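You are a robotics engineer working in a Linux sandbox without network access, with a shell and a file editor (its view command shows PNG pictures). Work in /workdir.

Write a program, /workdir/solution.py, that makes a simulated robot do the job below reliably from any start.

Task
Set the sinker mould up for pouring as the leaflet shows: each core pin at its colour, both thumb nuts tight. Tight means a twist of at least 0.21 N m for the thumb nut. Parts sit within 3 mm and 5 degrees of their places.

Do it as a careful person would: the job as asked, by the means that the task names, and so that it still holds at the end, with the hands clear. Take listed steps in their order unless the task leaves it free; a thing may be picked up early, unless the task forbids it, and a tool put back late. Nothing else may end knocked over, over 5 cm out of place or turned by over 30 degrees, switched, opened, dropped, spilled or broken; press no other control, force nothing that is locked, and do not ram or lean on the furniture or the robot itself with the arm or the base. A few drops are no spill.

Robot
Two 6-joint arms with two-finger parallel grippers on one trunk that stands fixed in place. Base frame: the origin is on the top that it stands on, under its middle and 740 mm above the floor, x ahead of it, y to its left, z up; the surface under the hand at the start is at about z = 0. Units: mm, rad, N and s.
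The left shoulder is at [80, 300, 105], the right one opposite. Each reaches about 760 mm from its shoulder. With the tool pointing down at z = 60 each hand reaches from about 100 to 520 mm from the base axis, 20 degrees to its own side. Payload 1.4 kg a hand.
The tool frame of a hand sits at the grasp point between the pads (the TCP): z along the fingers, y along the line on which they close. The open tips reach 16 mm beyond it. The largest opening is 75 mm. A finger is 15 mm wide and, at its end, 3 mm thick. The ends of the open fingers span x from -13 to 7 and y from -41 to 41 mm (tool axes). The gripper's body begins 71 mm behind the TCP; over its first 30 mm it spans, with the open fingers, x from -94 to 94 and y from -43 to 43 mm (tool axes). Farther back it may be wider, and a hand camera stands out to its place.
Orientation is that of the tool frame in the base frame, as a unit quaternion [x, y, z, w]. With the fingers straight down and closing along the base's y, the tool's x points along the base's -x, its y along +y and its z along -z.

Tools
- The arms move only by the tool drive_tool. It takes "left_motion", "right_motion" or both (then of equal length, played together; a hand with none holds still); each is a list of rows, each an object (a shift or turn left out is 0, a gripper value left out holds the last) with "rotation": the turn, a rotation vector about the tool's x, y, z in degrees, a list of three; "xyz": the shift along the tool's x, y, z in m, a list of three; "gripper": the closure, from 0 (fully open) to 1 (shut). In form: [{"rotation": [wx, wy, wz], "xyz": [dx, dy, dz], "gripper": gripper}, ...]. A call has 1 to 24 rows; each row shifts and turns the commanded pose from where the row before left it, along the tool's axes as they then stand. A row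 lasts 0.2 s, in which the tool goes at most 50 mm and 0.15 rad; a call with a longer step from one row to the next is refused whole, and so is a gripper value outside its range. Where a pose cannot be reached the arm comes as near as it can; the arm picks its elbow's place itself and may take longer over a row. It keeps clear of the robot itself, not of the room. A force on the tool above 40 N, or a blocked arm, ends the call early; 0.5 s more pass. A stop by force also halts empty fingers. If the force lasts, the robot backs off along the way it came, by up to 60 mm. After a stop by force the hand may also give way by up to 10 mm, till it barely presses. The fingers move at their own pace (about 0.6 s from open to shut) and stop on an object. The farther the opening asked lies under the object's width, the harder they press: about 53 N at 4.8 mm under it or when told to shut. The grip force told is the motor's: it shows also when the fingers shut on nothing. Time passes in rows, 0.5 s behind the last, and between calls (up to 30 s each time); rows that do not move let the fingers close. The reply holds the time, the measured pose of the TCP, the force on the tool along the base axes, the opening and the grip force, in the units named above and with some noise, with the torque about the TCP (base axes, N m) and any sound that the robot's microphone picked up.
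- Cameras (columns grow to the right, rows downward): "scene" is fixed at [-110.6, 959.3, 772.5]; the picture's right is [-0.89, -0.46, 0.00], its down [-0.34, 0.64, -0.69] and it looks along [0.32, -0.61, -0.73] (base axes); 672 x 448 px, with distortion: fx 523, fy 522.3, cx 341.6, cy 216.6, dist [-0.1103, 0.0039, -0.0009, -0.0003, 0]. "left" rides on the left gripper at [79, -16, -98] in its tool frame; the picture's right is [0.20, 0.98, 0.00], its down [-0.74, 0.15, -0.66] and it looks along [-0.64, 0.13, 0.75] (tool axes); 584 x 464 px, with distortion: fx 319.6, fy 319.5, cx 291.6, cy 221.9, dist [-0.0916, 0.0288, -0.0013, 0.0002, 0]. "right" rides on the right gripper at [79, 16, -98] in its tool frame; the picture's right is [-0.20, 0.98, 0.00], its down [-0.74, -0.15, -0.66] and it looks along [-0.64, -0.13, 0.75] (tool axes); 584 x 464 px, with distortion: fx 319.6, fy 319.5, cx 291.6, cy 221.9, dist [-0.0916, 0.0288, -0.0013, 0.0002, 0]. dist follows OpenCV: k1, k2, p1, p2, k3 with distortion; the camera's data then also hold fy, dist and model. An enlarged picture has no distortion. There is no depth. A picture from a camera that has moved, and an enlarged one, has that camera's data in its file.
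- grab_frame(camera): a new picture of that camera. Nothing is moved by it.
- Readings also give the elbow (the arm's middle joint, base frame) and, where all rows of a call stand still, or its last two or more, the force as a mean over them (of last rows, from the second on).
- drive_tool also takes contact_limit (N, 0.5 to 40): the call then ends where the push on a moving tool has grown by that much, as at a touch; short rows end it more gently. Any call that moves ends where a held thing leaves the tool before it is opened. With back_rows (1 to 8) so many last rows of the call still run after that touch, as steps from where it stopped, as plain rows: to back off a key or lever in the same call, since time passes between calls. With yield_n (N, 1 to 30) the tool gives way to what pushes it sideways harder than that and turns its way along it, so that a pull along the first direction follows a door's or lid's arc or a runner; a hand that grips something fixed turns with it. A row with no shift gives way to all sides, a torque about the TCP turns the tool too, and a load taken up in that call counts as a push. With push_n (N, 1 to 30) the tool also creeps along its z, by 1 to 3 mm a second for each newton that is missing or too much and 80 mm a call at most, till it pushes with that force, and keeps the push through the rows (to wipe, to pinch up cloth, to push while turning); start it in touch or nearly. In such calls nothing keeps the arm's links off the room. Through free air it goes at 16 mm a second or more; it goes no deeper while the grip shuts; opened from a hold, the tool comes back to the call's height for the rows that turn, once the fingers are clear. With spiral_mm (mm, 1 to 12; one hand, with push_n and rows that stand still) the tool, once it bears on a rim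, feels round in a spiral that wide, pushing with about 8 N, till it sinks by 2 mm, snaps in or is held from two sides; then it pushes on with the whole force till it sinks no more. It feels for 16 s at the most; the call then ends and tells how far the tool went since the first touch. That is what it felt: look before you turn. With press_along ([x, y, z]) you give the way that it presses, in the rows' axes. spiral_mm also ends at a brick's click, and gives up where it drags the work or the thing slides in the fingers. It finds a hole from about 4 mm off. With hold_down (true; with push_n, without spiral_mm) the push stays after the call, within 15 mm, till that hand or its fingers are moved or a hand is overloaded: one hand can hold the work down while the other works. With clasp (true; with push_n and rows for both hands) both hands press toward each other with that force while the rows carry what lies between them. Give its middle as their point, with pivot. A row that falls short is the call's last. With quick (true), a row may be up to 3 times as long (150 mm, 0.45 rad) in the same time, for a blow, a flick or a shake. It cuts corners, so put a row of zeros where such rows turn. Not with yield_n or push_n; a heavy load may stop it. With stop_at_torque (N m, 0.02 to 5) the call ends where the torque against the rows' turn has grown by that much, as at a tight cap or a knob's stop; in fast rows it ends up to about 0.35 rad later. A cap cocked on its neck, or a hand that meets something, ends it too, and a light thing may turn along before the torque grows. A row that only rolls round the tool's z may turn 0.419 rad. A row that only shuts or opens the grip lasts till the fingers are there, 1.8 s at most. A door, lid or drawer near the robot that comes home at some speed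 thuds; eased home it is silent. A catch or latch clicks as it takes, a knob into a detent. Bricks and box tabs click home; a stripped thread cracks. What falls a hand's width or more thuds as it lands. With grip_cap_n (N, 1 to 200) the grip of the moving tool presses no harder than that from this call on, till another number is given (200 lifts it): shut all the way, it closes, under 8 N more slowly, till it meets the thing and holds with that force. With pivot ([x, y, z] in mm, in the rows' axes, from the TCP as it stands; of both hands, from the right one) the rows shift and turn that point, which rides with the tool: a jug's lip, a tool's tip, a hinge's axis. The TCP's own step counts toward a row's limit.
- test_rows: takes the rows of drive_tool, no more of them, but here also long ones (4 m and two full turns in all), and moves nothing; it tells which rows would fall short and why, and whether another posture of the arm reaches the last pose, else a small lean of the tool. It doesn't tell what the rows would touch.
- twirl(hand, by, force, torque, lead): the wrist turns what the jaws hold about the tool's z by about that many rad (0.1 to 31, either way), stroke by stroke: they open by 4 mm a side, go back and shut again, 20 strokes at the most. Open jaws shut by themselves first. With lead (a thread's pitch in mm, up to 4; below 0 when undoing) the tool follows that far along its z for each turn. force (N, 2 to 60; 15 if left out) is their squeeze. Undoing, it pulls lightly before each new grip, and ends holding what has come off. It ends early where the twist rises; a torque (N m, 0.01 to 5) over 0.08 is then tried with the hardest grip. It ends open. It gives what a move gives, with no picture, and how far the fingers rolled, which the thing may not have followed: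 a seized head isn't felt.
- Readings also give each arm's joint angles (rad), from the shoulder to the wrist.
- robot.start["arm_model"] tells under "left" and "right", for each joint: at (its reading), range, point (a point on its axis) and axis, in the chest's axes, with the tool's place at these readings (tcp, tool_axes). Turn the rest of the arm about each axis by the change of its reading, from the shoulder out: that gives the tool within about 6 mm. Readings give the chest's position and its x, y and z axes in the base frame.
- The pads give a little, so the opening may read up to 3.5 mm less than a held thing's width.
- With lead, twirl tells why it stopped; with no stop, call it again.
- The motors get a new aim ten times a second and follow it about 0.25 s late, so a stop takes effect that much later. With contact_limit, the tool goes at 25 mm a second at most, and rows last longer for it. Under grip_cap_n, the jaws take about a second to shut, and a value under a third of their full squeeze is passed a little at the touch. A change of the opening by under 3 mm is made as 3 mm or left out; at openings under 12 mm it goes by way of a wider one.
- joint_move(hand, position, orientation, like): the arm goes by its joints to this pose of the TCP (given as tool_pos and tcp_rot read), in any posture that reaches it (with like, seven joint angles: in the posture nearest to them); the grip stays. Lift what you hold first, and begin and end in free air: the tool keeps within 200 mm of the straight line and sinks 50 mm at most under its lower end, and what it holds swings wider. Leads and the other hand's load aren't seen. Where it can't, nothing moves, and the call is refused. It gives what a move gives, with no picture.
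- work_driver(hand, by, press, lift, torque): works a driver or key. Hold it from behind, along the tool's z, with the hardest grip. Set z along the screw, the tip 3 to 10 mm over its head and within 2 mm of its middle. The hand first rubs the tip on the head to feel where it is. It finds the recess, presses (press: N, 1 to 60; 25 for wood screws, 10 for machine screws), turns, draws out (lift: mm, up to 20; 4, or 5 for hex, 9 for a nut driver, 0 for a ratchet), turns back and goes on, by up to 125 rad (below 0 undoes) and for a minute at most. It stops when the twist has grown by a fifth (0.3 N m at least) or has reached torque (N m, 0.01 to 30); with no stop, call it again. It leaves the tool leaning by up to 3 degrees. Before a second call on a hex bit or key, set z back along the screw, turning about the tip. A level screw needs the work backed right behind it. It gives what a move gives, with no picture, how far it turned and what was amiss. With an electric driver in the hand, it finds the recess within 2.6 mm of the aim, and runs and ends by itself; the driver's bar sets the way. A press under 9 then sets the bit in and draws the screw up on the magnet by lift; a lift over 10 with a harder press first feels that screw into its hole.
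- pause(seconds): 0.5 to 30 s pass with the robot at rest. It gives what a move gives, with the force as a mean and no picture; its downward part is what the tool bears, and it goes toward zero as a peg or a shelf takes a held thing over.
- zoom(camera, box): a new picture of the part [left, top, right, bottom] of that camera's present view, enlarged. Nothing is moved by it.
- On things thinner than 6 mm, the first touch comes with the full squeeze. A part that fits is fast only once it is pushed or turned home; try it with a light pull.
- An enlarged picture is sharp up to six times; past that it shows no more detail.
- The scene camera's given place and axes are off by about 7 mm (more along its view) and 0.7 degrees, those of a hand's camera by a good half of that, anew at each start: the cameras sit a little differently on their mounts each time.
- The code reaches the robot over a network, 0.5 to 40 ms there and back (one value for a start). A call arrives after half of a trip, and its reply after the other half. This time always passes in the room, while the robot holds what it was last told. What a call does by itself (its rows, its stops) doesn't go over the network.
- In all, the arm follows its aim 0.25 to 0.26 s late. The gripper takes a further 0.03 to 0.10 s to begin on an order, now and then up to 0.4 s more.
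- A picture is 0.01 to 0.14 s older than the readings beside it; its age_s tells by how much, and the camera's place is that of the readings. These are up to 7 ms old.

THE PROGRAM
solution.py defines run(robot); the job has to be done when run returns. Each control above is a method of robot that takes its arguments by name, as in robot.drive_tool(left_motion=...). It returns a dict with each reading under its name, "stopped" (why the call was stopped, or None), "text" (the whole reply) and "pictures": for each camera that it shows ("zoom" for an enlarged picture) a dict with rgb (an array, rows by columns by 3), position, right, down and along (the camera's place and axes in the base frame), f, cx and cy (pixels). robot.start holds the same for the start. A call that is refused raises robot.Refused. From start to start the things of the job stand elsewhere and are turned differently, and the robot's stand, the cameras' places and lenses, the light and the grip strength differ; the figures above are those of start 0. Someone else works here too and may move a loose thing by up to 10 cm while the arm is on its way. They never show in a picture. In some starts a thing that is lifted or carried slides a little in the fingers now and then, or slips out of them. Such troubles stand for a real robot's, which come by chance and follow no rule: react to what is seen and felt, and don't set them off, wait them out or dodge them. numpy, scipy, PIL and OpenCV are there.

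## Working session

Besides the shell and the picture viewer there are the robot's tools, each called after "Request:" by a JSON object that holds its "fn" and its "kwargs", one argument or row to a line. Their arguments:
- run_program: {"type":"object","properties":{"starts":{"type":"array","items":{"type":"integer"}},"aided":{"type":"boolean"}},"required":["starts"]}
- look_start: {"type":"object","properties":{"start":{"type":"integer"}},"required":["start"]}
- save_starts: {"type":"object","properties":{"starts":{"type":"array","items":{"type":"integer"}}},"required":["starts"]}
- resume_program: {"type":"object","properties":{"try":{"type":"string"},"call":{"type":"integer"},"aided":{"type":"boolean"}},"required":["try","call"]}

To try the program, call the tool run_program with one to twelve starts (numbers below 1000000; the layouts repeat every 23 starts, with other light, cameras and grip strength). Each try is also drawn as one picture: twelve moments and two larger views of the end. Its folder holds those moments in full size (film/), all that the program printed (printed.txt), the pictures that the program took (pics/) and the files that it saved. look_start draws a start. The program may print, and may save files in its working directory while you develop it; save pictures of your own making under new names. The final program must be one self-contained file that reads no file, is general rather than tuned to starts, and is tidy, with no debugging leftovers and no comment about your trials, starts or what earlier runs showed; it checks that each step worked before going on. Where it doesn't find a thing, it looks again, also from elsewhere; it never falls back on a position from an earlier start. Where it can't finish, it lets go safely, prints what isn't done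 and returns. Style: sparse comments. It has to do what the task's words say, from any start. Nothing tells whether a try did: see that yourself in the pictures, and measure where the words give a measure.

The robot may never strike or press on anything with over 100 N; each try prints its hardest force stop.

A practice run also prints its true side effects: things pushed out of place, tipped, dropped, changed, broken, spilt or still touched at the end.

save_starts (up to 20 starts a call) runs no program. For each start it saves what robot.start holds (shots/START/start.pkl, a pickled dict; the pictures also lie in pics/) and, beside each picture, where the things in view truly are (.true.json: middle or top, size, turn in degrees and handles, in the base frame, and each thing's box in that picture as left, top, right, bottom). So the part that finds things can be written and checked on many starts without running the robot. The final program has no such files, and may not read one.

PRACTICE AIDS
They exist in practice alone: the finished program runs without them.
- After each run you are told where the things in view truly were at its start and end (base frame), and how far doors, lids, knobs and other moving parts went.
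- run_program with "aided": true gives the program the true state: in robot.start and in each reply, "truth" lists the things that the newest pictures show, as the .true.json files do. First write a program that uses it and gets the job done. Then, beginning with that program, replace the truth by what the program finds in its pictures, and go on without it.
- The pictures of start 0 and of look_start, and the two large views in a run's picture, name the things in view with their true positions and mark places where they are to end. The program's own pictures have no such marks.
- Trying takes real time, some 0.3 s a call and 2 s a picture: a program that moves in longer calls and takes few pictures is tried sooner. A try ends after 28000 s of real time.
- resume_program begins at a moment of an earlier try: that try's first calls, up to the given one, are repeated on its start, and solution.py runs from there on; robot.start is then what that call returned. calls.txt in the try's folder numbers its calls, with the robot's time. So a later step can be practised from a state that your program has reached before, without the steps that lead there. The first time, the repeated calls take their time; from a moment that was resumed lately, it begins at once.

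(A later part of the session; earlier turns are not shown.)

Request:
{"fn": "run_program", "kwargs": {
  "starts": [1,2,3,6,7,8,9,10,12,14,16,19]
}}

```text
start 1: the program ran to its end; ended at 1032 s after 553 calls; force stops 0; side effects: none; picture: runs/018_start1/film.png
truly, at the start (base frame, mm): steel dowel middle [117.0, 480.0, 14.0], turned -62.0 degrees; steel dowel middle [173.0, 259.0, 14.0], turned -174.0 degrees; red core pin middle [274.0, 405.0, 14.0], turned -92.0 degrees; yellow core pin middle [225.0, 563.0, 6.0], turned 135.0 degrees; blue core pin middle [276.0, 449.0, 15.0], turned -92.0 degrees; mould top middle [391.0, 138.0, 8.0], turned -108.0 degrees; steel spacer middle [384.0, 307.0, 5.0], turned -158.0 degrees; steel spacer middle [156.0, 218.0, 5.0], turned 37.0 degrees; thumb nut middle [280.0, 106.0, 8.0], turned -93.0 degrees; thumb nut middle [184.0, 38.0, 8.0], turned -66.0 degrees; red sight bead middle [417.0, -280.0, 10.0], turned -90.0 degrees; large brass ring middle [352.0, -275.0, 5.0], turned -90.0 degrees; orange crown middle [377.0, -195.0, 15.0], turned -90.0 degrees; sinker mould leaflet middle [566.0, 265.0, 133.0], turned -90.0 degrees; black band middle [277.0, -285.0, 5.0], turned -90.0 degrees; pin board middle [323.0, 447.0, 10.0], turned -92.0 degrees
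truly, at the end (base frame, mm): steel dowel middle [295.0, 314.0, 27.0], turned 122.0 degrees; steel dowel middle [295.0, 206.0, 27.0], turned -157.0 degrees; red core pin middle [267.0, 293.0, 26.0], turned -90.0 degrees; yellow core pin middle [266.0, 260.0, 26.0], turned -90.0 degrees; blue core pin middle [267.0, 227.0, 26.0], turned -90.0 degrees; mould top middle [391.0, 138.0, 8.0], turned -108.0 degrees; steel spacer middle [384.0, 307.0, 5.0], turned -158.0 degrees; steel spacer middle [156.0, 218.0, 5.0], turned 37.0 degrees; thumb nut middle [280.0, 106.0, 8.0], turned -93.0 degrees; thumb nut middle [184.0, 38.0, 8.0], turned -66.0 degrees; black band middle [277.0, -285.0, 5.0], turned -90.0 degrees; small steel ring middle [207.0, -270.0, 5.0], turned -90.0 degrees; large brass ring middle [352.0, -275.0, 5.0], turned -90.0 degrees; pin board middle [323.0, 447.0, 10.0], turned -92.0 degrees; red sight bead middle [417.0, -280.0, 10.0], turned -90.0 degrees; orange crown middle [377.0, -195.0, 15.0], turned -90.0 degrees
Not done: core pins, top half, spacers, thumb nuts (the red does not sit right).

start 2: the program ran to its end; ended at 326 s after 204 calls; force stops 0; side effects: none; picture: runs/018_start2/film.png
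truly, at the start (base frame, mm): steel dowel middle [278.0, 477.0, 5.0], turned 180.0 degrees; steel dowel middle [245.0, 620.0, 22.0], turned 94.0 degrees; red core pin middle [191.0, 453.0, 8.0], turned -146.0 degrees; yellow core pin middle [78.0, 647.0, 6.0], turned 47.0 degrees; blue core pin middle [93.0, 502.0, 6.0], turned 14.0 degrees; mould top middle [398.0, 346.0, 8.0], turned -93.0 degrees; steel spacer middle [383.0, 213.0, 5.0], turned 11.0 degrees; steel spacer middle [435.0, 156.0, 5.0], turned 113.0 degrees; thumb nut middle [225.0, 213.0, 8.0], turned -112.0 degrees; thumb nut middle [265.0, 157.0, 8.0], turned 44.0 degrees; red sight bead middle [417.0, -180.0, 10.0], turned -90.0 degrees; large brass ring middle [352.0, -175.0, 5.0], turned -90.0 degrees; sinker mould leaflet middle [573.0, 379.0, 133.0], turned -92.0 degrees; black band middle [277.0, -185.0, 5.0], turned -90.0 degrees; orange crown middle [377.0, -95.0, 15.0], turned -90.0 degrees; lime antenna middle [382.0, 60.0, 38.0], turned -90.0 degrees
truly, at the end (base frame, mm): steel dowel middle [278.0, 477.0, 5.0], turned 180.0 degrees; steel dowel middle [295.0, 306.0, 27.0], turned 142.0 degrees; red core pin middle [191.0, 453.0, 8.0], turned -146.0 degrees; yellow core pin middle [78.0, 647.0, 6.0], turned 47.0 degrees; blue core pin middle [93.0, 502.0, 6.0], turned 14.0 degrees; mould top middle [398.0, 346.0, 8.0], turned -93.0 degrees; steel spacer middle [383.0, 213.0, 5.0], turned 11.0 degrees; steel spacer middle [435.0, 156.0, 5.0], turned 113.0 degrees; thumb nut middle [225.0, 213.0, 8.0], turned -112.0 degrees; thumb nut middle [265.0, 157.0, 8.0], turned 44.0 degrees; black band middle [277.0, -185.0, 5.0], turned -90.0 degrees; small steel ring middle [207.0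, -170.0, 5.0], turned -90.0 degrees; large brass ring middle [352.0, -175.0, 5.0], turned -90.0 degrees; pin board middle [307.0, 585.0, 10.0], turned -89.0 degrees; red sight bead middle [417.0, -180.0, 10.0], turned -90.0 degrees; orange crown middle [377.0, -95.0, 15.0], turned -90.0 degrees
Not done: dowels, core pins, top half, spacers, thumb nuts (there is no way to take the dowel).

start 3: the program ran to its end; ended at 112 s after 91 calls; force stops 0; side effects: none; picture: runs/018_start3/film.png
truly, at the start (base frame, mm): steel dowel middle [551.0, 277.0, 14.0], turned 30.0 degrees; steel dowel middle [394.0, 14.0, 14.0], turned -106.0 degrees; red core pin middle [270.0, 80.0, 15.0], turned -5.0 degrees; yellow core pin middle [159.0, 236.0, 6.0], turned 140.0 degrees; blue core pin middle [106.0, 0.0, 6.0], turned 178.0 degrees; mould top middle [335.0, 312.0, 8.0], turned -9.0 degrees; steel spacer middle [452.0, 12.0, 5.0], turned -78.0 degrees; steel spacer middle [492.0, 69.0, 5.0], turned -160.0 degrees; thumb nut middle [414.0, -91.0, 8.0], turned -145.0 degrees; thumb nut middle [410.0, -214.0, 8.0], turned -32.0 degrees; lime antenna middle [432.0, -290.0, 38.0], turned -90.0 degrees; balsa belly middle [352.0, -290.0, 34.0], turned -90.0 degrees; peg board middle [354.0, -290.0, 17.0], turned -90.0 degrees; float stem middle [272.0, -290.0, 86.0], turned -90.0 degrees; white collar middle [417.0, -375.0, 5.0], turned -90.0 degrees; pin board middle [357.0, 197.0, 10.0], turned -90.0 degrees
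truly, at the end (base frame, mm): steel dowel middle [551.0, 277.0, 14.0], turned 30.0 degrees; steel dowel middle [394.0, 14.0, 14.0], turned -106.0 degrees; red core pin middle [270.0, 80.0, 15.0], turned -5.0 degrees; yellow core pin middle [159.0, 236.0, 6.0], turned 140.0 degrees; blue core pin middle [106.0, 0.0, 6.0], turned 178.0 degrees; mould top middle [335.0, 312.0, 8.0], turned -9.0 degrees; steel spacer middle [452.0, 12.0, 5.0], turned -78.0 degrees; steel spacer middle [492.0, 69.0, 5.0], turned -160.0 degrees; thumb nut middle [414.0, -91.0, 8.0], turned -145.0 degrees; thumb nut middle [410.0, -214.0, 8.0], turned -32.0 degrees; float stem middle [272.0, -290.0, 86.0], turned -90.0 degrees; balsa belly middle [352.0, -290.0, 34.0], turned -90.0 degrees; peg board middle [354.0, -290.0, 17.0], turned -90.0 degrees; lime antenna middle [432.0, -290.0, 38.0], turned -90.0 degrees; pin board middle [357.0, 197.0, 10.0], turned -90.0 degrees; white collar middle [417.0, -375.0, 5.0], turned -90.0 degrees
Not done: dowels, core pins, top half, spacers, thumb nuts (the colour marks cannot be read).

start 6: the program ran to its end; ended at 989 s after 521 calls; force stops 1, the hardest at 48 N; side effects: none; picture: runs/018_start6/film.png
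truly, at the start (base frame, mm): steel dowel middle [269.0, 585.0, 22.0], turned 63.0 degrees; steel dowel middle [250.0, 701.0, 14.0], turned -77.0 degrees; red core pin middle [6.0, 451.0, 6.0], turned 94.0 degrees; yellow core pin middle [38.0, 656.0, 6.0], turned 117.0 degrees; blue core pin middle [126.0, 612.0, 9.0], turned -92.0 degrees; mould top middle [334.0, 383.0, 8.0], turned -79.0 degrees; steel spacer middle [306.0, 181.0, 5.0], turned -86.0 degrees; steel spacer middle [99.0, 413.0, 5.0], turned 25.0 degrees; thumb nut middle [183.0, 241.0, 8.0], turned 147.0 degrees; thumb nut middle [331.0, 240.0, 8.0], turned 22.0 degrees; sinker mould leaflet middle [528.0, 416.0, 133.0], turned -92.0 degrees; red sight bead middle [367.0, -130.0, 10.0], turned -90.0 degrees; lime antenna middle [332.0, 110.0, 38.0], turned -90.0 degrees; balsa belly middle [252.0, 110.0, 34.0], turned -90.0 degrees; black band middle [227.0, -135.0, 5.0], turned -90.0 degrees; peg board middle [254.0, 110.0, 17.0], turned -90.0 degrees
truly, at the end (base frame, mm): steel dowel middle [245.0, 356.0, 27.0], turned 116.0 degrees; steel dowel middle [245.0, 464.0, 27.0], turned -75.0 degrees; red core pin middle [217.0, 443.0, 26.0], turned -91.0 degrees; yellow core pin middle [217.0, 410.0, 26.0], turned -90.0 degrees; blue core pin middle [108.0, 392.0, 7.0], turned -30.0 degrees; mould top middle [334.0, 383.0, 8.0], turned -79.0 degrees; steel spacer middle [306.0, 181.0, 5.0], turned -86.0 degrees; steel spacer middle [99.0, 413.0, 5.0], turned 25.0 degrees; thumb nut middle [183.0, 241.0, 8.0], turned 147.0 degrees; thumb nut middle [331.0, 240.0, 8.0], turned 22.0 degrees; black band middle [227.0, -135.0, 5.0], turned -90.0 degrees; pin board middle [262.0, 592.0, 10.0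], turned -94.0 degrees; small steel ring middle [157.0, -120.0, 5.0], turned -90.0 degrees; sinker mould leaflet middle [528.0, 416.0, 133.0], turned -92.0 degrees; float stem middle [172.0, 110.0, 86.0], turned -90.0 degrees; balsa belly middle [252.0, 110.0, 34.0], turned -90.0 degrees
Not done: core pins, top half, spacers, thumb nuts (the fingers do not get down to the blue).

start 7: the program ran to its end; ended at 697 s after 373 calls; force stops 0; side effects: none; picture: runs/018_start7/film.png
truly, at the start (base frame, mm): steel dowel middle [234.0, 538.0, 22.0], turned -68.0 degrees; steel dowel middle [140.0, 356.0, 14.0], turned -170.0 degrees; red core pin middle [206.0, 387.0, 15.0], turned 172.0 degrees; yellow core pin middle [107.0, 643.0, 6.0], turned -12.0 degrees; blue core pin middle [167.0, 578.0, 15.0], turned -103.0 degrees; mould top middle [399.0, 358.0, 8.0], turned -92.0 degrees; steel spacer middle [288.0, 187.0, 5.0], turned -169.0 degrees; steel spacer middle [411.0, 209.0, 5.0], turned 175.0 degrees; thumb nut middle [358.0, 211.0, 8.0], turned -81.0 degrees; thumb nut middle [130.0, 209.0, 8.0], turned -5.0 degrees; red sight bead middle [417.0, -180.0, 10.0], turned -90.0 degrees; large brass ring middle [352.0, -175.0, 5.0], turned -90.0 degrees; sinker mould leaflet middle [561.0, 385.0, 133.0], turned -93.0 degrees; orange crown middle [377.0, -95.0, 15.0], turned -90.0 degrees; lime antenna middle [382.0, 60.0, 38.0], turned -90.0 degrees; balsa belly middle [302.0, 60.0, 34.0], turned -90.0 degrees
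truly, at the end (base frame, mm): steel dowel middle [295.0, 414.0, 27.0], turned -169.0 degrees; red core pin middle [267.0, 393.0, 26.0], turned -91.0 degrees; yellow core pin middle [107.0, 643.0, 6.0], turned -12.0 degrees; blue core pin middle [267.0, 327.0, 26.0], turned -90.0 degrees; mould top middle [399.0, 358.0, 8.0], turned -92.0 degrees; steel spacer middle [288.0, 187.0, 5.0], turned -169.0 degrees; steel spacer middle [411.0, 209.0, 5.0], turned 175.0 degrees; thumb nut middle [358.0, 211.0, 8.0], turned -81.0 degrees; thumb nut middle [130.0, 209.0, 8.0], turned -5.0 degrees; pin board middle [212.0, 568.0, 10.0], turned -103.0 degrees; red sight bead middle [417.0, -180.0, 10.0], turned -90.0 degrees; orange crown middle [377.0, -95.0, 15.0], turned -90.0 degrees; float stem middle [222.0, 60.0, 86.0], turned -90.0 degrees; sinker mould leaflet middle [561.0, 385.0, 133.0], turned -93.0 degrees; balsa belly middle [302.0, 60.0, 34.0], turned -90.0 degrees; pike float leaflet middle [581.0, -65.0, 133.0], turned -90.0 degrees
Not done: core pins, top half, spacers, thumb nuts (there is no way to take the yellow).

start 8: the program ran to its end; ended at 1379 s after 737 calls; force stops 0; side effects: none; picture: runs/018_start8/film.png
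truly, at the start (base frame, mm): steel dowel middle [222.0, 0.0, 14.0], turned -125.0 degrees; red core pin middle [222.0, 76.0, 9.0], turned 87.0 degrees; yellow core pin middle [179.0, 201.0, 6.0], turned 74.0 degrees; blue core pin middle [56.0, 105.0, 6.0], turned 84.0 degrees; mould top middle [426.0, -1.0, 8.0], turned -98.0 degrees; steel spacer middle [494.0, -124.0, 5.0], turned 115.0 degrees; steel spacer middle [132.0, -46.0, 5.0], turned 42.0 degrees; thumb nut middle [424.0, -137.0, 8.0], turned -104.0 degrees; thumb nut middle [196.0, -184.0, 8.0], turned 104.0 degrees; lime antenna middle [432.0, -290.0, 38.0], turned -90.0 degrees; balsa belly middle [352.0, -290.0, 34.0], turned -90.0 degrees; peg board middle [354.0, -290.0, 17.0], turned -90.0 degrees; float stem middle [272.0, -290.0, 86.0], turned -90.0 degrees; white collar middle [417.0, -375.0, 5.0], turned -90.0 degrees; pin board middle [357.0, 197.0, 10.0], turned -90.0 degrees; orange crown middle [427.0, -445.0, 15.0], turned -90.0 degrees
truly, at the end (base frame, mm): steel dowel middle [345.0, -44.0, 27.0], turned -9.0 degrees; red core pin middle [317.0, 43.0, 26.0], turned -90.0 degrees; yellow core pin middle [317.0, 10.0, 26.0], turned -90.0 degrees; blue core pin middle [318.0, -23.0, 26.0], turned -90.0 degrees; mould top middle [332.0, 10.0, 34.0], turned -90.0 degrees; steel spacer middle [326.0, 82.0, 47.0], turned -61.0 degrees; steel spacer middle [326.0, -62.0, 47.0], turned 13.0 degrees; thumb nut middle [326.0, -62.0, 59.0], turned -68.0 degrees; thumb nut middle [326.0, 82.0, 67.0], turned 73.0 degrees; pin board middle [357.0, 197.0, 10.0], turned -90.0 degrees; sinker mould leaflet middle [631.0, 10.0, 133.0], turned -90.0 degrees; balsa belly middle [352.0, -290.0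, 34.0], turned -90.0 degrees; float stem middle [272.0, -290.0, 86.0], turned -90.0 degrees; peg board middle [354.0, -290.0, 17.0], turned -90.0 degrees; lime antenna middle [432.0, -290.0, 38.0], turned -90.0 degrees
CRASH

start 9: the program ran to its end; ended at 401 s after 260 calls; force stops 0; side effects: none; picture: runs/018_start9/film.png
truly, at the start (base frame, mm): steel dowel middle [421.0, 259.0, 14.0], turned 137.0 degrees; steel dowel middle [281.0, 468.0, 14.0], turned -148.0 degrees; red core pin middle [192.0, 260.0, 7.0], turned 115.0 degrees; yellow core pin middle [60.0, 452.0, 6.0], turned 106.0 degrees; blue core pin middle [194.0, 359.0, 9.0], turned 27.0 degrees; mould top middle [399.0, 134.0, 8.0], turned 66.0 degrees; steel spacer middle [431.0, -1.0, 5.0], turned -44.0 degrees; steel spacer middle [48.0, -74.0, 5.0], turned -141.0 degrees; thumb nut middle [137.0, 84.0, 8.0], turned 129.0 degrees; thumb nut middle [239.0, -14.0, 8.0], turned -178.0 degrees; orange crown middle [377.0, -295.0, 15.0], turned -90.0 degrees; white collar middle [367.0, -225.0, 5.0], turned -90.0 degrees; red sight bead middle [417.0, -380.0, 10.0], turned -90.0 degrees; pin board middle [307.0, 347.0, 10.0], turned -90.0 degrees; large brass ring middle [352.0, -375.0, 5.0], turned -90.0 degrees; lime antenna middle [382.0, -140.0, 38.0], turned -90.0 degrees
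truly, at the end (base frame, mm): steel dowel middle [295.0, 214.0, 27.0], turned 30.0 degrees; steel dowel middle [295.0, 106.0, 27.0], turned -83.0 degrees; red core pin middle [192.0, 260.0, 7.0], turned 115.0 degrees; yellow core pin middle [267.0, 160.0, 26.0], turned -90.0 degrees; blue core pin middle [194.0, 359.0, 9.0], turned 27.0 degrees; mould top middle [399.0, 134.0, 8.0], turned 66.0 degrees; steel spacer middle [431.0, -1.0, 5.0], turned -44.0 degrees; thumb nut middle [137.0, 84.0, 8.0], turned 129.0 degrees; float stem middle [222.0, -140.0, 86.0], turned -90.0 degrees; black band middle [277.0, -385.0, 5.0], turned -90.0 degrees; orange crown middle [377.0, -295.0, 15.0], turned -90.0 degrees; balsa belly middle [302.0, -140.0, 34.0], turned -90.0 degrees; large brass ring middle [352.0, -375.0, 5.0], turned -90.0 degrees; pin board middle [307.0, 347.0, 10.0], turned -90.0 degrees; white collar middle [367.0, -225.0, 5.0], turned -90.0 degrees; lime antenna middle [382.0, -140.0, 38.0], turned -90.0 degrees
Not done: core pins, top half, spacers, thumb nuts (there is no way to take the red).

start 10: the program ran to its end; ended at 1770 s after 937 calls; force stops 0; side effects: none; picture: runs/018_start10/film.png
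truly, at the start (base frame, mm): steel dowel middle [487.0, 189.0, 14.0], turned -22.0 degrees; steel dowel middle [225.0, 296.0, 14.0], turned 11.0 degrees; red core pin middle [179.0, 135.0, 8.0], turned -22.0 degrees; yellow core pin middle [336.0, 321.0, 6.0], turned 0.0 degrees; blue core pin middle [210.0, 241.0, 14.0], turned 107.0 degrees; mould top middle [436.0, -42.0, 8.0], turned -77.0 degrees; steel spacer middle [240.0, 61.0, 5.0], turned -144.0 degrees; steel spacer middle [330.0, -125.0, 5.0], turned -82.0 degrees; thumb nut middle [270.0, -139.0, 8.0], turned 100.0 degrees; thumb nut middle [419.0, -172.0, 8.0], turned 18.0 degrees; lime antenna middle [432.0, -290.0, 38.0], turned -90.0 degrees; balsa belly middle [352.0, -290.0, 34.0], turned -90.0 degrees; peg board middle [354.0, -290.0, 17.0], turned -90.0 degrees; float stem middle [272.0, -290.0, 86.0], turned -90.0 degrees; white collar middle [417.0, -375.0, 5.0], turned -90.0 degrees; pin board middle [307.0, 190.0, 10.0], turned -96.0 degrees
truly, at the end (base frame, mm): steel dowel middle [345.0, -44.0, 27.0], turned 55.0 degrees; red core pin middle [317.0, 43.0, 26.0], turned -90.0 degrees; yellow core pin middle [317.0, 10.0, 26.0], turned -90.0 degrees; blue core pin middle [317.0, -23.0, 26.0], turned -90.0 degrees; mould top middle [331.0, 10.0, 34.0], turned -90.0 degrees; steel spacer middle [326.0, -63.0, 47.0], turned -130.0 degrees; steel spacer middle [325.0, 82.0, 47.0], turned -23.0 degrees; thumb nut middle [326.0, 82.0, 59.0], turned -31.0 degrees; thumb nut middle [326.0, -62.0, 59.0], turned 176.0 degrees; float stem middle [272.0, -290.0, 86.0], turned -90.0 degrees; balsa belly middle [352.0, -290.0, 34.0], turned -90.0 degrees; pin board middle [307.0, 190.0,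 10.0], turned -96.0 degrees; small steel ring middle [257.0, -520.0, 5.0], turned -90.0 degrees; peg board middle [354.0, -290.0, 17.0], turned -90.0 degrees; black band middle [327.0, -535.0, 5.0], turned -90.0 degrees; white collar middle [417.0, -375.0, 5.0], turned -90.0 degrees
The mould is set up.

start 12: the program ran to its end; ended at 396 s after 237 calls; force stops 0; side effects: none; picture: runs/018_start12/film.png
truly, at the start (base frame, mm): steel dowel middle [395.0, 472.0, 14.0], turned 171.0 degrees; steel dowel middle [211.0, 319.0, 22.0], turned -65.0 degrees; red core pin middle [160.0, 503.0, 10.0], turned -41.0 degrees; yellow core pin middle [140.0, 712.0, 6.0], turned 35.0 degrees; blue core pin middle [1.0, 520.0, 6.0], turned 11.0 degrees; mould top middle [331.0, 404.0, 8.0], turned -93.0 degrees; steel spacer middle [403.0, 541.0, 5.0], turned -83.0 degrees; steel spacer middle [246.0, 216.0, 5.0], turned 46.0 degrees; thumb nut middle [254.0, 283.0, 8.0], turned -22.0 degrees; thumb nut middle [343.0, 212.0, 8.0], turned -48.0 degrees; sinker mould leaflet middle [530.0, 426.0, 133.0], turned -91.0 degrees; red sight bead middle [367.0, -130.0, 10.0], turned -90.0 degrees; lime antenna middle [332.0, 110.0, 38.0], turned -90.0 degrees; large brass ring middle [302.0, -125.0, 5.0], turned -90.0 degrees; peg board middle [254.0, 110.0, 17.0], turned -90.0 degrees; black band middle [227.0, -135.0, 5.0], turned -90.0 degrees
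truly, at the end (base frame, mm): steel dowel middle [245.0, 356.0, 27.0], turned 142.0 degrees; steel dowel middle [245.0, 464.0, 27.0], turned -169.0 degrees; red core pin middle [160.0, 503.0, 10.0], turned -41.0 degrees; yellow core pin middle [218.0, 410.0, 26.0], turned -90.0 degrees; blue core pin middle [217.0, 377.0, 26.0], turned -90.0 degrees; mould top middle [331.0, 404.0, 8.0], turned -93.0 degrees; steel spacer middle [403.0, 541.0, 5.0], turned -83.0 degrees; steel spacer middle [246.0, 216.0, 5.0], turned 46.0 degrees; thumb nut middle [254.0, 283.0, 8.0], turned -22.0 degrees; thumb nut middle [343.0, 212.0, 8.0], turned -48.0 degrees; pin board middle [257.0, 597.0, 10.0], turned -90.0 degrees; large brass ring middle [302.0, -125.0, 5.0], turned -90.0 degrees; red sight bead middle [367.0, -130.0, 10.0], turned -90.0 degrees; small steel ring middle [157.0, -120.0, 5.0], turned -90.0 degrees; orange crown middle [327.0, -45.0, 15.0], turned -90.0 degrees; sinker mould leaflet middle [530.0, 426.0, 133.0], turned -91.0 degrees
Not done: core pins, top half, spacers, thumb nuts (there is no way to take the red).

start 14: the program ran to its end; ended at 1422 s after 812 calls; force stops 0; side effects: none; picture: runs/018_start14/film.png
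truly, at the start (base frame, mm): steel dowel middle [473.0, 153.0, 14.0], turned 68.0 degrees; steel dowel middle [431.0, 309.0, 14.0], turned 77.0 degrees; red core pin middle [150.0, 62.0, 6.0], turned 130.0 degrees; yellow core pin middle [224.0, 264.0, 14.0], turned 54.0 degrees; blue core pin middle [221.0, 166.0, 10.0], turned -57.0 degrees; mould top middle [446.0, -60.0, 8.0], turned 70.0 degrees; steel spacer middle [399.0, 80.0, 5.0], turned -20.0 degrees; steel spacer middle [487.0, -195.0, 5.0], turned 71.0 degrees; thumb nut middle [357.0, -149.0, 8.0], turned -91.0 degrees; thumb nut middle [202.0, -43.0, 8.0], turned -154.0 degrees; lime antenna middle [432.0, -290.0, 38.0], turned -90.0 degrees; balsa belly middle [352.0, -290.0, 34.0], turned -90.0 degrees; peg board middle [354.0, -290.0, 17.0], turned -90.0 degrees; white collar middle [417.0, -375.0, 5.0], turned -90.0 degrees; float stem middle [272.0, -290.0, 86.0], turned -90.0 degrees; pin board middle [330.0, 193.0, 10.0], turned -90.0 degrees
truly, at the end (base frame, mm): steel dowel middle [345.0, 64.0, 27.0], turned 109.0 degrees; steel dowel middle [345.0, -44.0, 27.0], turned 135.0 degrees; red core pin middle [317.0, 43.0, 26.0], turned -90.0 degrees; yellow core pin middle [317.0, 10.0, 26.0], turned -90.0 degrees; blue core pin middle [317.0, -23.0, 26.0], turned -90.0 degrees; mould top middle [446.0, -60.0, 8.0], turned 70.0 degrees; steel spacer middle [399.0, 80.0, 5.0], turned -20.0 degrees; steel spacer middle [487.0, -195.0, 5.0], turned 71.0 degrees; thumb nut middle [357.0, -149.0, 8.0], turned -91.0 degrees; thumb nut middle [202.0, -43.0, 8.0], turned -154.0 degrees; float stem middle [272.0, -290.0, 86.0], turned -90.0 degrees; balsa belly middle [352.0, -290.0, 34.0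], turned -90.0 degrees; peg board middle [354.0, -290.0, 17.0], turned -90.0 degrees; lime antenna middle [432.0, -290.0, 38.0], turned -90.0 degrees; pin board middle [330.0, 193.0, 10.0], turned -90.0 degrees; white collar middle [417.0, -375.0, 5.0], turned -90.0 degrees
Not done: top half, spacers, thumb nuts (the top is not where it was seen).

start 16: the program ran to its end; ended at 666 s after 325 calls; force stops 0; side effects: none; picture: runs/018_start16/film.png
truly, at the start (base frame, mm): steel dowel middle [347.0, 475.0, 22.0], turned 168.0 degrees; steel dowel middle [124.0, 255.0, 14.0], turned 147.0 degrees; red core pin middle [260.0, 435.0, 14.0], turned -91.0 degrees; yellow core pin middle [245.0, 568.0, 7.0], turned 63.0 degrees; blue core pin middle [161.0, 438.0, 6.0], turned 156.0 degrees; mould top middle [406.0, 233.0, 8.0], turned -94.0 degrees; steel spacer middle [328.0, 326.0, 5.0], turned -138.0 degrees; steel spacer middle [176.0, 185.0, 5.0], turned -94.0 degrees; thumb nut middle [261.0, 91.0, 8.0], turned -156.0 degrees; thumb nut middle [426.0, 58.0, 8.0], turned -11.0 degrees; red sight bead middle [417.0, -280.0, 10.0], turned -90.0 degrees; large brass ring middle [352.0, -275.0, 5.0], turned -90.0 degrees; orange crown middle [377.0, -195.0, 15.0], turned -90.0 degrees; black band middle [277.0, -285.0, 5.0], turned -90.0 degrees; white collar middle [367.0, -125.0, 5.0], turned -90.0 degrees; pin board middle [308.0, 479.0, 10.0], turned -91.0 degrees
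truly, at the end (base frame, mm): steel dowel middle [295.0, 314.0, 27.0], turned 104.0 degrees; steel dowel middle [124.0, 255.0, 14.0], turned 147.0 degrees; red core pin middle [260.0, 435.0, 14.0], turned -91.0 degrees; blue core pin middle [161.0, 438.0, 6.0], turned 156.0 degrees; mould top middle [406.0, 233.0, 8.0], turned -94.0 degrees; steel spacer middle [328.0, 326.0, 5.0], turned -138.0 degrees; steel spacer middle [174.0, 181.0, 5.0], turned -96.0 degrees; thumb nut middle [261.0, 91.0, 8.0], turned -156.0 degrees; thumb nut middle [426.0, 58.0, 8.0], turned -11.0 degrees; black band middle [277.0, -285.0, 5.0], turned -90.0 degrees; large brass ring middle [352.0, -275.0, 5.0], turned -90.0 degrees; orange crown middle [377.0, -195.0, 15.0], turned -90.0 degrees; red sight bead middle [417.0, -280.0, 10.0], turned -90.0 degrees; pin board middle [308.0, 479.0, 10.0], turned -91.0 degrees; white collar middle [367.0, -125.0, 5.0], turned -90.0 degrees; float stem middle [222.0, -40.0, 86.0], turned -90.0 degrees
Not done: dowels, core pins, top half, spacers, thumb nuts (the arm fell short).

start 19: the program ran to its end; ended at 369 s after 134 calls; force stops 0; side effects: none; picture: runs/018_start19/film.png
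truly, at the start (base frame, mm): steel dowel middle [430.0, 335.0, 5.0], turned 82.0 degrees; steel dowel middle [392.0, 115.0, 14.0], turned 32.0 degrees; red core pin middle [77.0, 95.0, 6.0], turned 8.0 degrees; yellow core pin middle [278.0, 431.0, 7.0], turned 100.0 degrees; blue core pin middle [288.0, 262.0, 6.0], turned -85.0 degrees; mould top middle [324.0, 104.0, 8.0], turned -78.0 degrees; steel spacer middle [402.0, 26.0, 5.0], turned -28.0 degrees; steel spacer middle [365.0, -20.0, 5.0], turned 48.0 degrees; thumb nut middle [303.0, -48.0, 8.0], turned -72.0 degrees; thumb nut middle [278.0, -103.0, 8.0], turned -65.0 degrees; pike float leaflet middle [531.0, -315.0, 133.0], turned -90.0 degrees; orange crown middle [327.0, -345.0, 15.0], turned -90.0 degrees; white collar middle [317.0, -275.0, 5.0], turned -90.0 degrees; pin board middle [296.0, 332.0, 10.0], turned -96.0 degrees; lime antenna middle [332.0, -190.0, 38.0], turned -90.0 degrees; red sight bead middle [367.0, -430.0, 10.0], turned -90.0 degrees
truly, at the end (base frame, mm): steel dowel middle [430.0, 335.0, 5.0], turned 82.0 degrees; steel dowel middle [245.0, 164.0, 27.0], turned 124.0 degrees; red core pin middle [77.0, 95.0, 6.0], turned 8.0 degrees; yellow core pin middle [278.0, 431.0, 7.0], turned 100.0 degrees; blue core pin middle [288.0, 262.0, 6.0], turned -85.0 degrees; mould top middle [324.0, 104.0, 8.0], turned -78.0 degrees; steel spacer middle [402.0, 26.0, 5.0], turned -28.0 degrees; steel spacer middle [365.0, -20.0, 5.0], turned 48.0 degrees; thumb nut middle [303.0, -48.0, 8.0], turned -72.0 degrees; thumb nut middle [278.0, -103.0, 8.0], turned -65.0 degrees; balsa belly middle [252.0, -190.0, 34.0], turned -90.0 degrees; float stem middle [172.0, -190.0, 86.0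], turned -90.0 degrees; lime antenna middle [332.0, -190.0, 38.0], turned -90.0 degrees; orange crown middle [327.0, -345.0, 15.0], turned -90.0 degrees; white collar middle [317.0, -275.0, 5.0], turned -90.0 degrees; peg board middle [254.0, -190.0, 17.0], turned -90.0 degrees
Not done: dowels, core pins, top half, spacers, thumb nuts (there is no way to take the dowel).
```

```bash
cd /workdir; tail -22 runs/018_start8/log.txt | cut -c1-200; grep -h "stroke\|placed nut\|wring" runs/018_start10/log.txt | cut -c1-170 | head -32;  sed -n '/UNDO/,$p' runs/018_start10/log.txt | grep -v "go left\|glide" | awk '{printf "%s/%s ", $4,$5} /DO/{print ""}'
```

```text
    self.confirm(arm, thing, slot)
    ~~~~~~~~~~~~^^^^^^^^^^^^^^^^^^
  File "solution.py", line 2104, in confirm
    if not self.finish(arm, thing, slot):
           ~~~~~~~~~~~^^^^^^^^^^^^^^^^^^
  File "solution.py", line 2078, in finish
    self.tighten(arm, thing, slot)
    ~~~~~~~~~~~~^^^^^^^^^^^^^^^^^^
  File "solution.py", line 2186, in new
    try: r = old(self, *a, **k)
             ~~~^^^^^^^^^^^^^^^
  File "solution.py", line 2066, in tighten
    ran = self.stroke(arm, arc)
  File "solution.py", line 2189, in new
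    fn(self, r, *a, **k); return r
    ~~^^^^^^^^^^^^^^^^^^
  File "solution.py", line 2231, in <lambda>
    after(Job, 'stroke', lambda s, r, arm, arc: log('stroke', r, len(arc), 'q6', arc[0][5], arm.q[5], arc[-1][5], 'off', arm.tool()[:3, 3] - arm.tool(arc[0])[:3, 3], 'twists', [c[3][arm.name + '_ft_to
                                                                                                                                                                                 ~~~~^^^^^^^^^^^^^^^^^^^
KeyError: 'right_ft_torque'

[737 1379s] real 1560.72 cpu 137.68
[440 837s] placed nut 0.78 [ 0.36  0.71  7.58 -0.07 -0.16 -0.  ]
[444 840s] placed nut 0.76 [ 0.37  0.68  6.83 -0.2  -0.12 -0.  ]
[452 871s] stroke True 34 q6 1.87 -1.84 -1.84 off [-0.67 -0.72 -2.15] twists [-0.01, -0.04, 0.01, 0.05, 0.03, 0.02]
[454 871s] placed nut 0.73 [ 0.11  0.68  5.49 -0.12 -0.23  0.  ]
[461 897s] stroke True 34 q6 1.87 -1.84 -1.84 off [-1.81 -1.3  -1.98] twists [-0.03, -0.01, 0.08, 0.04, 0.03, -0.02]
[463 897s] placed nut 0.72 [ 0.34  0.77  5.23 -0.19 -0.16 -0.  ]
[470 922s] stroke True 34 q6 1.87 -1.84 -1.84 off [-1.92 -1.03 -1.92] twists [-0.02, -0.02, 0.08, 0.1, 0.03, 0.02]
[472 922s] placed nut 0.74 [ 0.03  0.53  3.79 -0.3  -0.27  0.  ]
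[481 951s] stroke True 34 q6 1.87 -1.84 -1.84 off [-2.68 -1.92 -1.81] twists [0.08, 0.01, 0.02, 0.11, -0.01, 0.0]
[483 951s] placed nut 0.70 [ 0.12  0.86  3.69 -0.16  0.04 -0.  ]
[490 974s] stroke True 34 q6 1.87 -1.84 -1.84 off [-1.07 -1.65 -1.12] twists [-0.02, -0.02, 0.12, 0.08, 0.04, 0.01]
[492 974s] placed nut 0.76 [ 0.24  0.51  2.24 -0.31 -0.11  0.  ]
[499 998s] stroke True 34 q6 1.87 -1.84 -1.84 off [-1.85 -1.53 -2.02] twists [0.0, 0.0, 0.12, 0.07, 0.05, 0.0]
[501 998s] placed nut 0.77 [ 0.02  0.69  1.77 -0.32 -0.    0.  ]
[508 1024s] stroke True 34 q6 1.87 -1.85 -1.84 off [-1.82 -0.92 -2.13] twists [-0.06, -0.03, 0.09, 0.02, 0.01, 0.01]
[510 1024s] placed nut 0.80 [ 0.34  0.61  1.04 -0.28 -0.09 -0.  ]
[519 1052s] stroke True 34 q6 1.87 -1.85 -1.84 off [-2.27 -1.46 -2.06] twists [0.1, 0.03, 0.05, 0.02, 0.04, 0.02]
[521 1052s] placed nut 0.74 [ 0.23  0.74  0.67 -0.3   0.07 -0.  ]
[529 1076s] stroke False 34 q6 1.87 -0.57 -1.84 off [-0.37 -2.8  -2.18] twists [0.02, 0.1, -0.11, -0.04, -0.04, 0.0]
[531 1076s] placed nut 0.71 [-0.22  0.34  0.94 -0.02 -0.01  0.  ]
[552 1104s] wring True
[555 1107s] placed nut 0.74 [-0.07  0.5   0.91 -0.24 -0.09  0.  ]
[614 1224s] placed nut 0.75 [-0.07  1.18  6.85 -0.37 -0.09  0.  ]
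[617 1226s] placed nut 0.74 [ 0.12  1.18  6.53 -0.34 -0.11  0.  ]
[625 1256s] stroke True 34 q6 -1.86 1.85 1.86 off [ 0.5   0.45 -0.85] twists [-0.03, -0.01, 0.07, 0.06, -0.03, 0.01]
[627 1256s] placed nut 0.75 [-0.08  1.04  6.21 -0.13  0.23 -0.  ]
[636 1285s] stroke True 34 q6 -1.86 1.85 1.86 off [0.11 0.62 0.13] twists [0.08, 0.05, -0.02, -0.01, 0.01, 0.02]
[638 1285s] placed nut 0.77 [ 0.25  1.16  5.   -0.08 -0.07  0.  ]
[645 1309s] stroke True 34 q6 -1.86 1.86 1.86 off [-0.34  0.31 -1.59] twists [-0.02, 0.03, 0.09, 0.02, 0.02, 0.02]
[647 1309s] placed nut 0.78 [-0.17  1.01  4.75 -0.22  0.21 -0.  ]
[654 1335s] stroke True 34 q6 -1.86 1.84 1.86 off [ 0.09  0.29 -1.15] twists [-0.01, -0.02, 0.06, 0.03, 0.01, 0.0]
[656 1335s] placed nut 0.79 [-0.07  0.96  3.75 -0.46  0.16 -0.  ]
/ 
-0.07/141.13 -0.13/141.28 -0.22/141.48 -0.27/141.55 -0.35/141.89 -0.34/142.59 -0.36/143.07 -0.28/144.44 -0.30/145.37 -0.29/146.48 -0.27/146.98 -0.25/147.83 -0.23/148.91 -0.19/150.10 -0.21/150.68 -0.20/151.45 -0.16/152.29 -0.10/153.32 -0.14/154.19 -0.15/154.68 -0.12/155.98 -0.11/156.55 -0.08/157.50 -0.09/158.33 -0.06/159.17 -0.09/159.75 -0.09/160.66 -0.09/161.58 -0.08/162.07 -0.08/163.25 / 
0.01/162.88 0.07/162.39 0.10/161.87 0.10/161.03 0.08/160.69 0.09/159.77 0.09/159.01 0.12/158.15 0.08/157.41 0.11/156.55 0.11/155.86 0.17/155.26 0.12/154.68 0.11/154.09 0.13/153.23 0.18/152.16 0.12/151.59 0.12/150.83 0.20/150.15 0.24/149.56 0.17/148.95 0.21/148.09 0.21/147.67 0.20/146.86 0.25/146.17 0.26/145.57 0.27/145.04 0.25/144.33 0.29/143.37 0.31/142.59 0.25/141.65 0.25/141.07 0.23/139.80 0.16/139.00 0.19/138.30 0.23/137.77 0.24/137.28 0.34/136.59 0.33/136.00 0.35/135.39 / 
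0.02/49.42 -0.10/49.53 -0.23/49.81 -0.23/49.92 -0.30/50.54 -0.26/51.39 -0.30/52.02 -0.24/52.40 -0.28/53.44 -0.23/53.96 -0.18/54.95 -0.18/55.59 -0.16/56.72 -0.16/57.40 -0.19/58.21 -0.18/59.07 -0.16/59.97 -0.13/60.69 -0.11/61.72 -0.15/62.41 -0.16/62.89 -0.06/64.13 -0.08/65.01 -0.09/65.61 -0.07/66.47 -0.06/67.36 -0.08/68.21 -0.06/68.63 -0.09/69.77 -0.08/70.31 / 
0.02/69.61 0.02/69.05 0.09/68.80 0.09/68.17 0.06/67.30 0.09/66.73 0.06/65.55 0.10/65.16 0.09/64.25 0.10/63.96 0.07/63.06 0.08/62.35 0.12/61.69 0.13/61.08 0.08/60.39 0.09/59.48 0.10/59.12 0.15/58.50 0.20/57.67 0.17/57.06 0.17/56.16 0.15/55.86 0.18/55.24 0.27/54.26 0.21/53.68 0.20/53.08 0.20/52.69 0.21/51.97 0.24/51.33 0.28/50.53 0.21/50.05 0.28/49.12 0.24/48.42 0.26/47.45 0.18/46.94 0.13/46.19 0.15/44.82 0.11/44.09 0.17/43.46 0.21/43.11 2145.56/cpu 
```

```bash
cd /workdir && for s in 10 8; do sed '/UNDO/,$d' runs/018_start$s/log.txt | grep "  wr \|wring " | awk '{printf "%s/%s ", $4,$5} /wring/{print ""}'; done; sed -n '/===== \[.top/,$p' runs/018_start1/log.txt | grep -v "glide\|press" | cut -c1-170 | head -34
```

```text
0.07/140.97 0.24/140.27 0.26/139.06 0.31/138.29 0.31/137.39 0.32/136.89 0.33/136.14 0.35/135.62 0.28/135.49 0.32/134.39 0.33/133.88 0.36/133.07 0.35/132.72 0.40/132.38 True/ 
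0.06/-144.02 0.08/-145.59 0.06/-147.39 0.04/-148.59 0.04/-150.25 0.05/-151.86 0.06/-153.60 0.05/-155.30 0.08/-156.38 0.05/-158.36 0.01/-159.91 0.01/-161.57 0.07/-163.11 0.02/-164.65 0.03/-166.21 0.01/-167.73 0.06/-169.63 0.07/-171.10 0.03/-172.50 -0.01/-173.97 0.08/-175.55 -0.02/-177.27 -0.01/-178.80 False/ 
0.13/-143.50 0.28/-143.99 0.33/-144.85 0.33/-145.25 0.35/-145.91 0.34/-146.25 0.38/-146.89 0.35/-147.04 0.36/-147.77 0.31/-147.84 0.40/-148.38 0.37/-148.57 True/ 
0.15/-143.28 0.22/-144.38 0.27/-145.46 0.28/-146.44 0.26/-147.04 0.33/-148.11 0.31/-148.52 0.31/-149.37 0.39/-149.93 0.32/-150.11 0.39/-150.84 0.37/-151.24 True/ 
[266 477s] ===== ['top']
[268 484s] go left [299. 382. 161.] [-0.89 -0.35  2.25  1.05  0.85  1.48] err [ 0.8 -1.3 -0.2]
[269 484s] see_mould left 0.80 [ 1.01  2.53 -0.24  0.41 -0.07  0.08]
[270 484s] placed red 0.63 [ 0.23  0.58  0.85  1.43 -0.   -0.01]
[270 484s] TROUBLE in install the red does not sit right
[270 484s] MISHAP free_hands
[270 484s] ===== ['red']
[270 484s] plan red[237.8 294.2  26.8] z[1.   0.   0.03] s0.84 [-33. -45.  26.] left 3.26 slack 0 z [ 0.03  0.01 -1.  ] q [ 0.04 -0.12  2.29  0.98  1.56 -0.05] stop None
[272 490s] go left [238. 294.  83.] [ 0.04 -0.16  2.14  1.18  1.56 -0.04] err [ 0.5 -0.7  0.1]
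[273 490s] examine left red[237.8 294.2  26.8] z[1.   0.   0.03] s0.84 -> red[236.9 292.3  26.2] z[ 1.   -0.    0.01] s0.70
[275 495s] examine left red[236.9 292.3  26.2] z[ 1.   -0.    0.01] s0.84 -> red[237.2 292.3  26.1] z[ 1.   -0.    0.01] s0.69
[279 503s] load 0.80 w 12.00 [ 0.2   0.04 12.15] [-1.0, 0.015, 0.0]
[281 507s] go left [236. 292.  69.] [ 0.05 -0.13  2.18  1.14  1.56 -0.05] err [-0.6 -0.4  0.3]
[283 509s] load 0.73 w 12.00 [-0.09  0.15 12.55] [-1.0, 0.014, -0.004]
[284 509s] see_mould left 0.85 [ 0.37  0.27 -0.58  0.02  0.1  -0.03]
[288 519s] see_mould left 0.87 [ 0.53 -0.25 -0.42  0.04  0.02 -0.1 ]
[291 526s] see_mould left 0.85 [ 0.65  0.43 -0.37  0.03  0.01  0.06]
[293 530s] load 0.84 w 12.00 [ 0.01  0.25 12.48] [-1.0, 0.018, -0.003]
[294 530s] see_mould left 0.87 [ 0.76 -0.11 -0.47  0.07 -0.04 -0.06]
[295 530s] load 0.83 w 12.00 [ 0.    0.24 12.49] [-1.0, 0.018, -0.004]
[296 530s] see_mould left 0.87 [ 0.76 -0.11 -0.5   0.07 -0.03 -0.05]
[300 541s] see_mould left 0.85 [ 0.61  0.24 -0.46  0.04 -0.02  0.02]
[304 552s] see_mould left 0.85 [ 0.37 -0.44 -0.21  0.01  0.04 -0.09]
[307 559s] load 0.82 w 12.00 [ 0.08  0.1  12.35] [-1.0, 0.009, -0.007]
[308 559s] see_mould left 0.85 [ 0.85  0.32 -0.43  0.05 -0.04  0.06]
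[312 563s] see_mould left 0.82 [-0.23 -0.36 -0.27 -0.08  0.09 -0.13]
[313 563s] placed red 0.75 [-0.12  0.51  0.1   0.8   0.    0.09]
[313 563s] DONE
[313 563s] ===== ['top']
[316 571s] go left [298. 382. 160.] [-0.89 -0.35  2.26  1.05  0.85  1.47] err [ 0.1 -0.3 -1. ]
[317 571s] see_mould left 0.76 [ 0.59  1.99 -0.56  0.26  0.05  0.07]
[318 571s] placed red 0.74 [-0.18  0.55  1.14  1.62  0.01  0.31]
[318 571s] TROUBLE in install the red does not sit right
[318 571s] MISHAP free_hands
```

```bash
cd /workdir
for s in 2 19 7 9 12; do echo "#### $s"; grep "have" runs/018_start$s/log.txt | cut -d' ' -f4- | tr '\n' ';' | sed 's/ \+/ /g' | cut -c1-1100; echo; grep -v "glide\|press\|have\|see_mould\| go " runs/018_start$s/log.txt | tail -12 | cut -c1-170 | head -7; done
```

```text
#### 2
stand[0. 0. 0.] z[0. 0. 1.] s0.00;foot[ 65.1 295.9 -5.5] z[-0.02 0. 1. ] s0.00;foot[ 60. -300. 0.] z[0. 0. 1.] s0.00;mould[278.7 358.9 0. ] z[0. 0. 1.] s0.00;peg board[311.3 56.5 0. ] z[0. 0. 1.] s0.81;pin board[302.6 583.4 0. ] z[0. 0. 1.] s0.75;top[394. 345.7 8. ] z[ 0. -0. 1.] s0.85;spacer[379.9 217.1 5. ] z[ 0. -0.01 1. ] s0.90;spacer[432.3 161.3 5. ] z[ 0. -0.01 1. ] s0.91;nut[222.9 215.6 7.5] z[ 0. -0.01 1. ] s0.78;nut[263.5 160.3 7.5] z[-0. -0.01 1. ] s0.79;red[169.5 479.1 6.5] z[ 0.56 -0.83 -0. ] s0.74;yellow[ 94.7 623.2 6.7] z[-0.75 0.66 0.01] s0.86;spacer[ 266.4 -107.9 5. ] z[-0.01 -0. 1. ] s0.54;dowel[298.8 454.2 5. ] z[-1. -0.01 0. ] s0.53;dowel[238.6 618.4 22. ] z[0. 0. 1.] s0.88;dowel[272.3 475.9 5.1] z[-0.01 1. 0. ] s0.81;blue[ 99.7 467. 21.2] z[-0.26 0.96 -0.06] s0.77;

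[197 284s] examine left dowel[299.7 455.3   5. ] z[-1.    0.01  0.  ] s0.49 -> dowel[299.3 455.2   5. ] z[-1.   -0.01  0.  ] s0.35
[197 284s] TROUBLE in choose there is no way to take the dowel
[197 284s] TROUBLE in install there is no way to take the dowel
[197 284s] MISHAP free_hands
[197 284s] ===== ['dowel']
[197 284s] LOSE dowel[274.6 476.7   5.1] z[-0.01  1.    0.02] s0.81
[202 319s] examine left dowel[276.7 476.6   5. ] z[ 0.16  0.99 -0.  ] s0.56 -> dowel[273.6 478.4   5.1] z[-0.01  1.    0.01] s0.81
#### 19
stand[0. 0. 0.] z[0. 0. 1.] s0.00;foot[ 61.3 302.9 -4.8] z[-0.02 -0. 1. ] s0.00;foot[ 60. -300. 0.] z[0. 0. 1.] s0.00;mould[229.5 109.5 0. ] z[0. 0. 1.] s0.00;top[319.5 105.2 8. ] z[0. 0. 1.] s0.83;peg board[ 249.2 -191.6 0. ] z[0. 0. 1.] s0.84;spacer[400.9 23.6 5. ] z[-0.01 0. 1. ] s0.85;spacer[363.8 -21.9 5. ] z[-0.01 0. 1. ] s0.88;nut[300.9 -49.7 7.5] z[-0.01 -0.01 1. ] s0.85;nut[ 276.1 -104.7 7.5] z[-0. -0.01 1. ] s0.88;dowel[391.4 113.1 14. ] z[-0. -0. 1.] s0.84;red[80.2 66.2 6.6] z[-0.13 0.99 0. ] s0.72;blue[256.2 258.6 6.5] z[1. 0.08 0. ] s0.78;yellow[247.3 425.2 6.5] z[ 0.99 0.17 -0. ] s0.87;pin board[294.5 333.4 0. ] z[0. 0. 1.] s0.75;dowel[427.8 334.7 5. ] z[-0.99 0.15 0. ] s0.79;

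[125 298s] LOSE dowel[430.5 332.1   5.2] z[ 0.99 -0.15  0.01] s0.74
[129 331s] examine left dowel[431.  336.3   5. ] z[ 0.99 -0.14  0.01] s0.74 -> dowel[431.2 336.4   5.2] z[ 0.99 -0.15  0.01] s0.77
[129 331s] TROUBLE in choose there is no way to take the dowel
[129 331s] TROUBLE in install there is no way to take the dowel
[129 331s] MISHAP free_hands
[129 331s] ===== ['dowel']
[129 331s] LOSE dowel[431.2 336.4   5.2] z[ 0.99 -0.15  0.01] s0.77
#### 7
stand[0. 0. 0.] z[0. 0. 1.] s0.00;foot[ 69.7 305.7 -7.6] z[-0.02 0. 1. ] s0.00;foot[ 60. -300. 0.] z[0. 0. 1.] s0.00;mould[280.7 361.8 0. ] z[0. 0. 1.] s0.00;top[392.8 356.6 8. ] z[ 0. -0. 1.] s0.86;pin board[208.2 569.1 0. ] z[0. 0. 1.] s0.77;peg board[299.8 60. 0. ] z[0. 0. 1.] s0.84;spacer[407.2 216.3 5. ] z[ 0.01 -0.01 1. ] s0.91;spacer[285. 194. 5.] z[ 0. -0.01 1. ] s0.91;nut[354.8 217.9 7.5] z[ 0.01 -0.02 1. ] s0.82;dowel[233.4 540.9 22. ] z[ 0.02 -0.02 1. ] s0.70;blue[136.8 588. 14.5] z[ 0.97 -0.23 0.01] s0.56;yellow[100.4 616.3 6.6] z[ 0.21 0.98 -0. ] s0.80;dowel[139.1 357.5 14. ] z[-0. -0. 1.] s0.90;nut[127.8 209.9 7.5] z[-0. -0. 1.] s0.87;red[209.5 417.6 14.6] z[-0.15 -0.99 -0.01] s0.88;dowel[-49.9 562.2 5. ] z[-0.92 0.4 -0. ] s0.56;

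[363 681s] LOSE yellow[ 98.3 617.7   6.6] z[0.22 0.97 0.01] s0.77
[367 686s] examine left yellow[100.1 617.9   5.5] z[0.22 0.98 0.02] s0.87 -> yellow[100.6 617.1   6.7] z[0.21 0.98 0.01] s0.78
[367 686s] TROUBLE in choose there is no way to take the yellow
[367 686s] TROUBLE in install there is no way to take the yellow
[367 686s] MISHAP free_hands
[367 686s] ===== ['yellow']
[367 686s] LOSE yellow[100.6 617.1   6.7] z[0.21 0.98 0.01] s0.78
#### 9
stand[0. 0. 0.] z[0. 0. 1.] s0.00;foot[ 54.3 299. -2.9] z[-0.01 -0.01 1. ] s0.00;foot[ 60. -300. 0.] z[0. 0. 1.] s0.00;mould[281. 157.7 0. ] z[0. 0. 1.] s0.00;top[391.6 129.8 8. ] z[0. 0. 1.] s0.80;peg board[ 305.9 -144.2 0. ] z[0. 0. 1.] s0.85;pin board[303.7 341.1 0. ] z[0. 0. 1.] s0.84;spacer[430.8 -3. 5. ] z[0. 0.01 1. ] s0.91;dowel[417.7 255.4 14. ] z[0. 0. 1.] s0.74;nut[136.9 80.7 7.5] z[ 0.01 -0. 1. ] s0.79;nut[239.3 -17. 7.5] z[ 0. -0.01 1. ] s0.80;red[218.5 269.7 6.5] z[-0.9 -0.43 -0. ] s0.77;dowel[-90. 240.8 5. ] z[-1. -0.01 0. ] s0.67;spacer[ 46.2 -77.6 5. ] z[0.01 0. 1. ] s0.89;dowel[276.1 462.6 14. ] z[0. 0. 1.] s0.85;blue[174.9 384.3 6.8] z[ 0.52 -0.85 0.04] s0.58;yellow[ 84.2 461.3 6.6] z[-0.95 -0.3 0.01] s0.76;

[254 391s] examine left red[219.2 270.2   6.4] z[-0.87 -0.47  0.14] s0.70 -> red[218.4 269.6   6.5] z[-0.91 -0.42 -0.  ] s0.78
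[254 391s] TROUBLE in choose there is no way to take the red
[254 391s] TROUBLE in install there is no way to take the red
[254 391s] MISHAP free_hands
[254 391s] ===== ['red', 'blue']
[254 391s] LOSE red[218.4 269.6   6.5] z[-0.91 -0.42 -0.  ] s0.78
[258 395s] examine left red[219.7 271.    5.1] z[-0.91 -0.41 -0.02] s0.70 -> red[219.  270.    6.6] z[-0.91 -0.42 -0.  ] s0.75
#### 12
stand[0. 0. 0.] z[0. 0. 1.] s0.00;foot[ 61.5 302.9 -3.7] z[-0.01 0. 1. ] s0.00;foot[ 60. -300. 0.] z[0. 0. 1.] s0.00;mould[230.9 412.3 0. ] z[0. 0. 1.] s0.00;top[327.8 415.6 8. ] z[ 0. -0. 1.] s0.88;peg board[251.8 120.5 0. ] z[0. 0. 1.] s0.81;pin board[256.4 600.1 0. ] z[0. 0. 1.] s0.81;dowel[210.7 320.4 22. ] z[ 0. -0. 1.] s0.84;red[141.3 482. 7.7] z[0.65 0.76 0.08] s0.82;spacer[403.2 542.5 5. ] z[-0.01 -0. 1. ] s0.87;dowel[395.5 473.6 14. ] z[0. 0. 1.] s0.78;nut[253.4 284.5 7.5] z[-0.01 0.02 1. ] s0.75;spacer[245.3 218. 5. ] z[-0. -0. 1.] s0.82;dowel[ 62.3 785.2 5. ] z[-1. -0. -0.] s0.45;nut[341.8 214.7 7.5] z[ 0.01 -0. 1. ] s0.89;blue[ 5.2 492.1 6.6] z[-0.19 0.98 0. ] s0.88;yellow[155.9 689.9 6.5] z[-0.58 0.82 0. ] s0.90;

[231 386s] examine left red[139.9 482.6   6.1] z[ 0.61  0.79 -0.03] s0.73 -> red[140.2 482.6   7.4] z[0.64 0.77 0.06] s0.84
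[231 386s] TROUBLE in choose there is no way to take the red
[231 386s] TROUBLE in install there is no way to take the red
[231 386s] MISHAP free_hands
[231 386s] ===== ['red']
[231 386s] LOSE red[140.2 482.6   7.4] z[0.64 0.77 0.06] s0.84
[235 391s] examine left red[140.6 482.8   6.4] z[0.62 0.79 0.02] s0.77 -> red[140.9 482.5   7.6] z[0.64 0.76 0.07] s0.84
```

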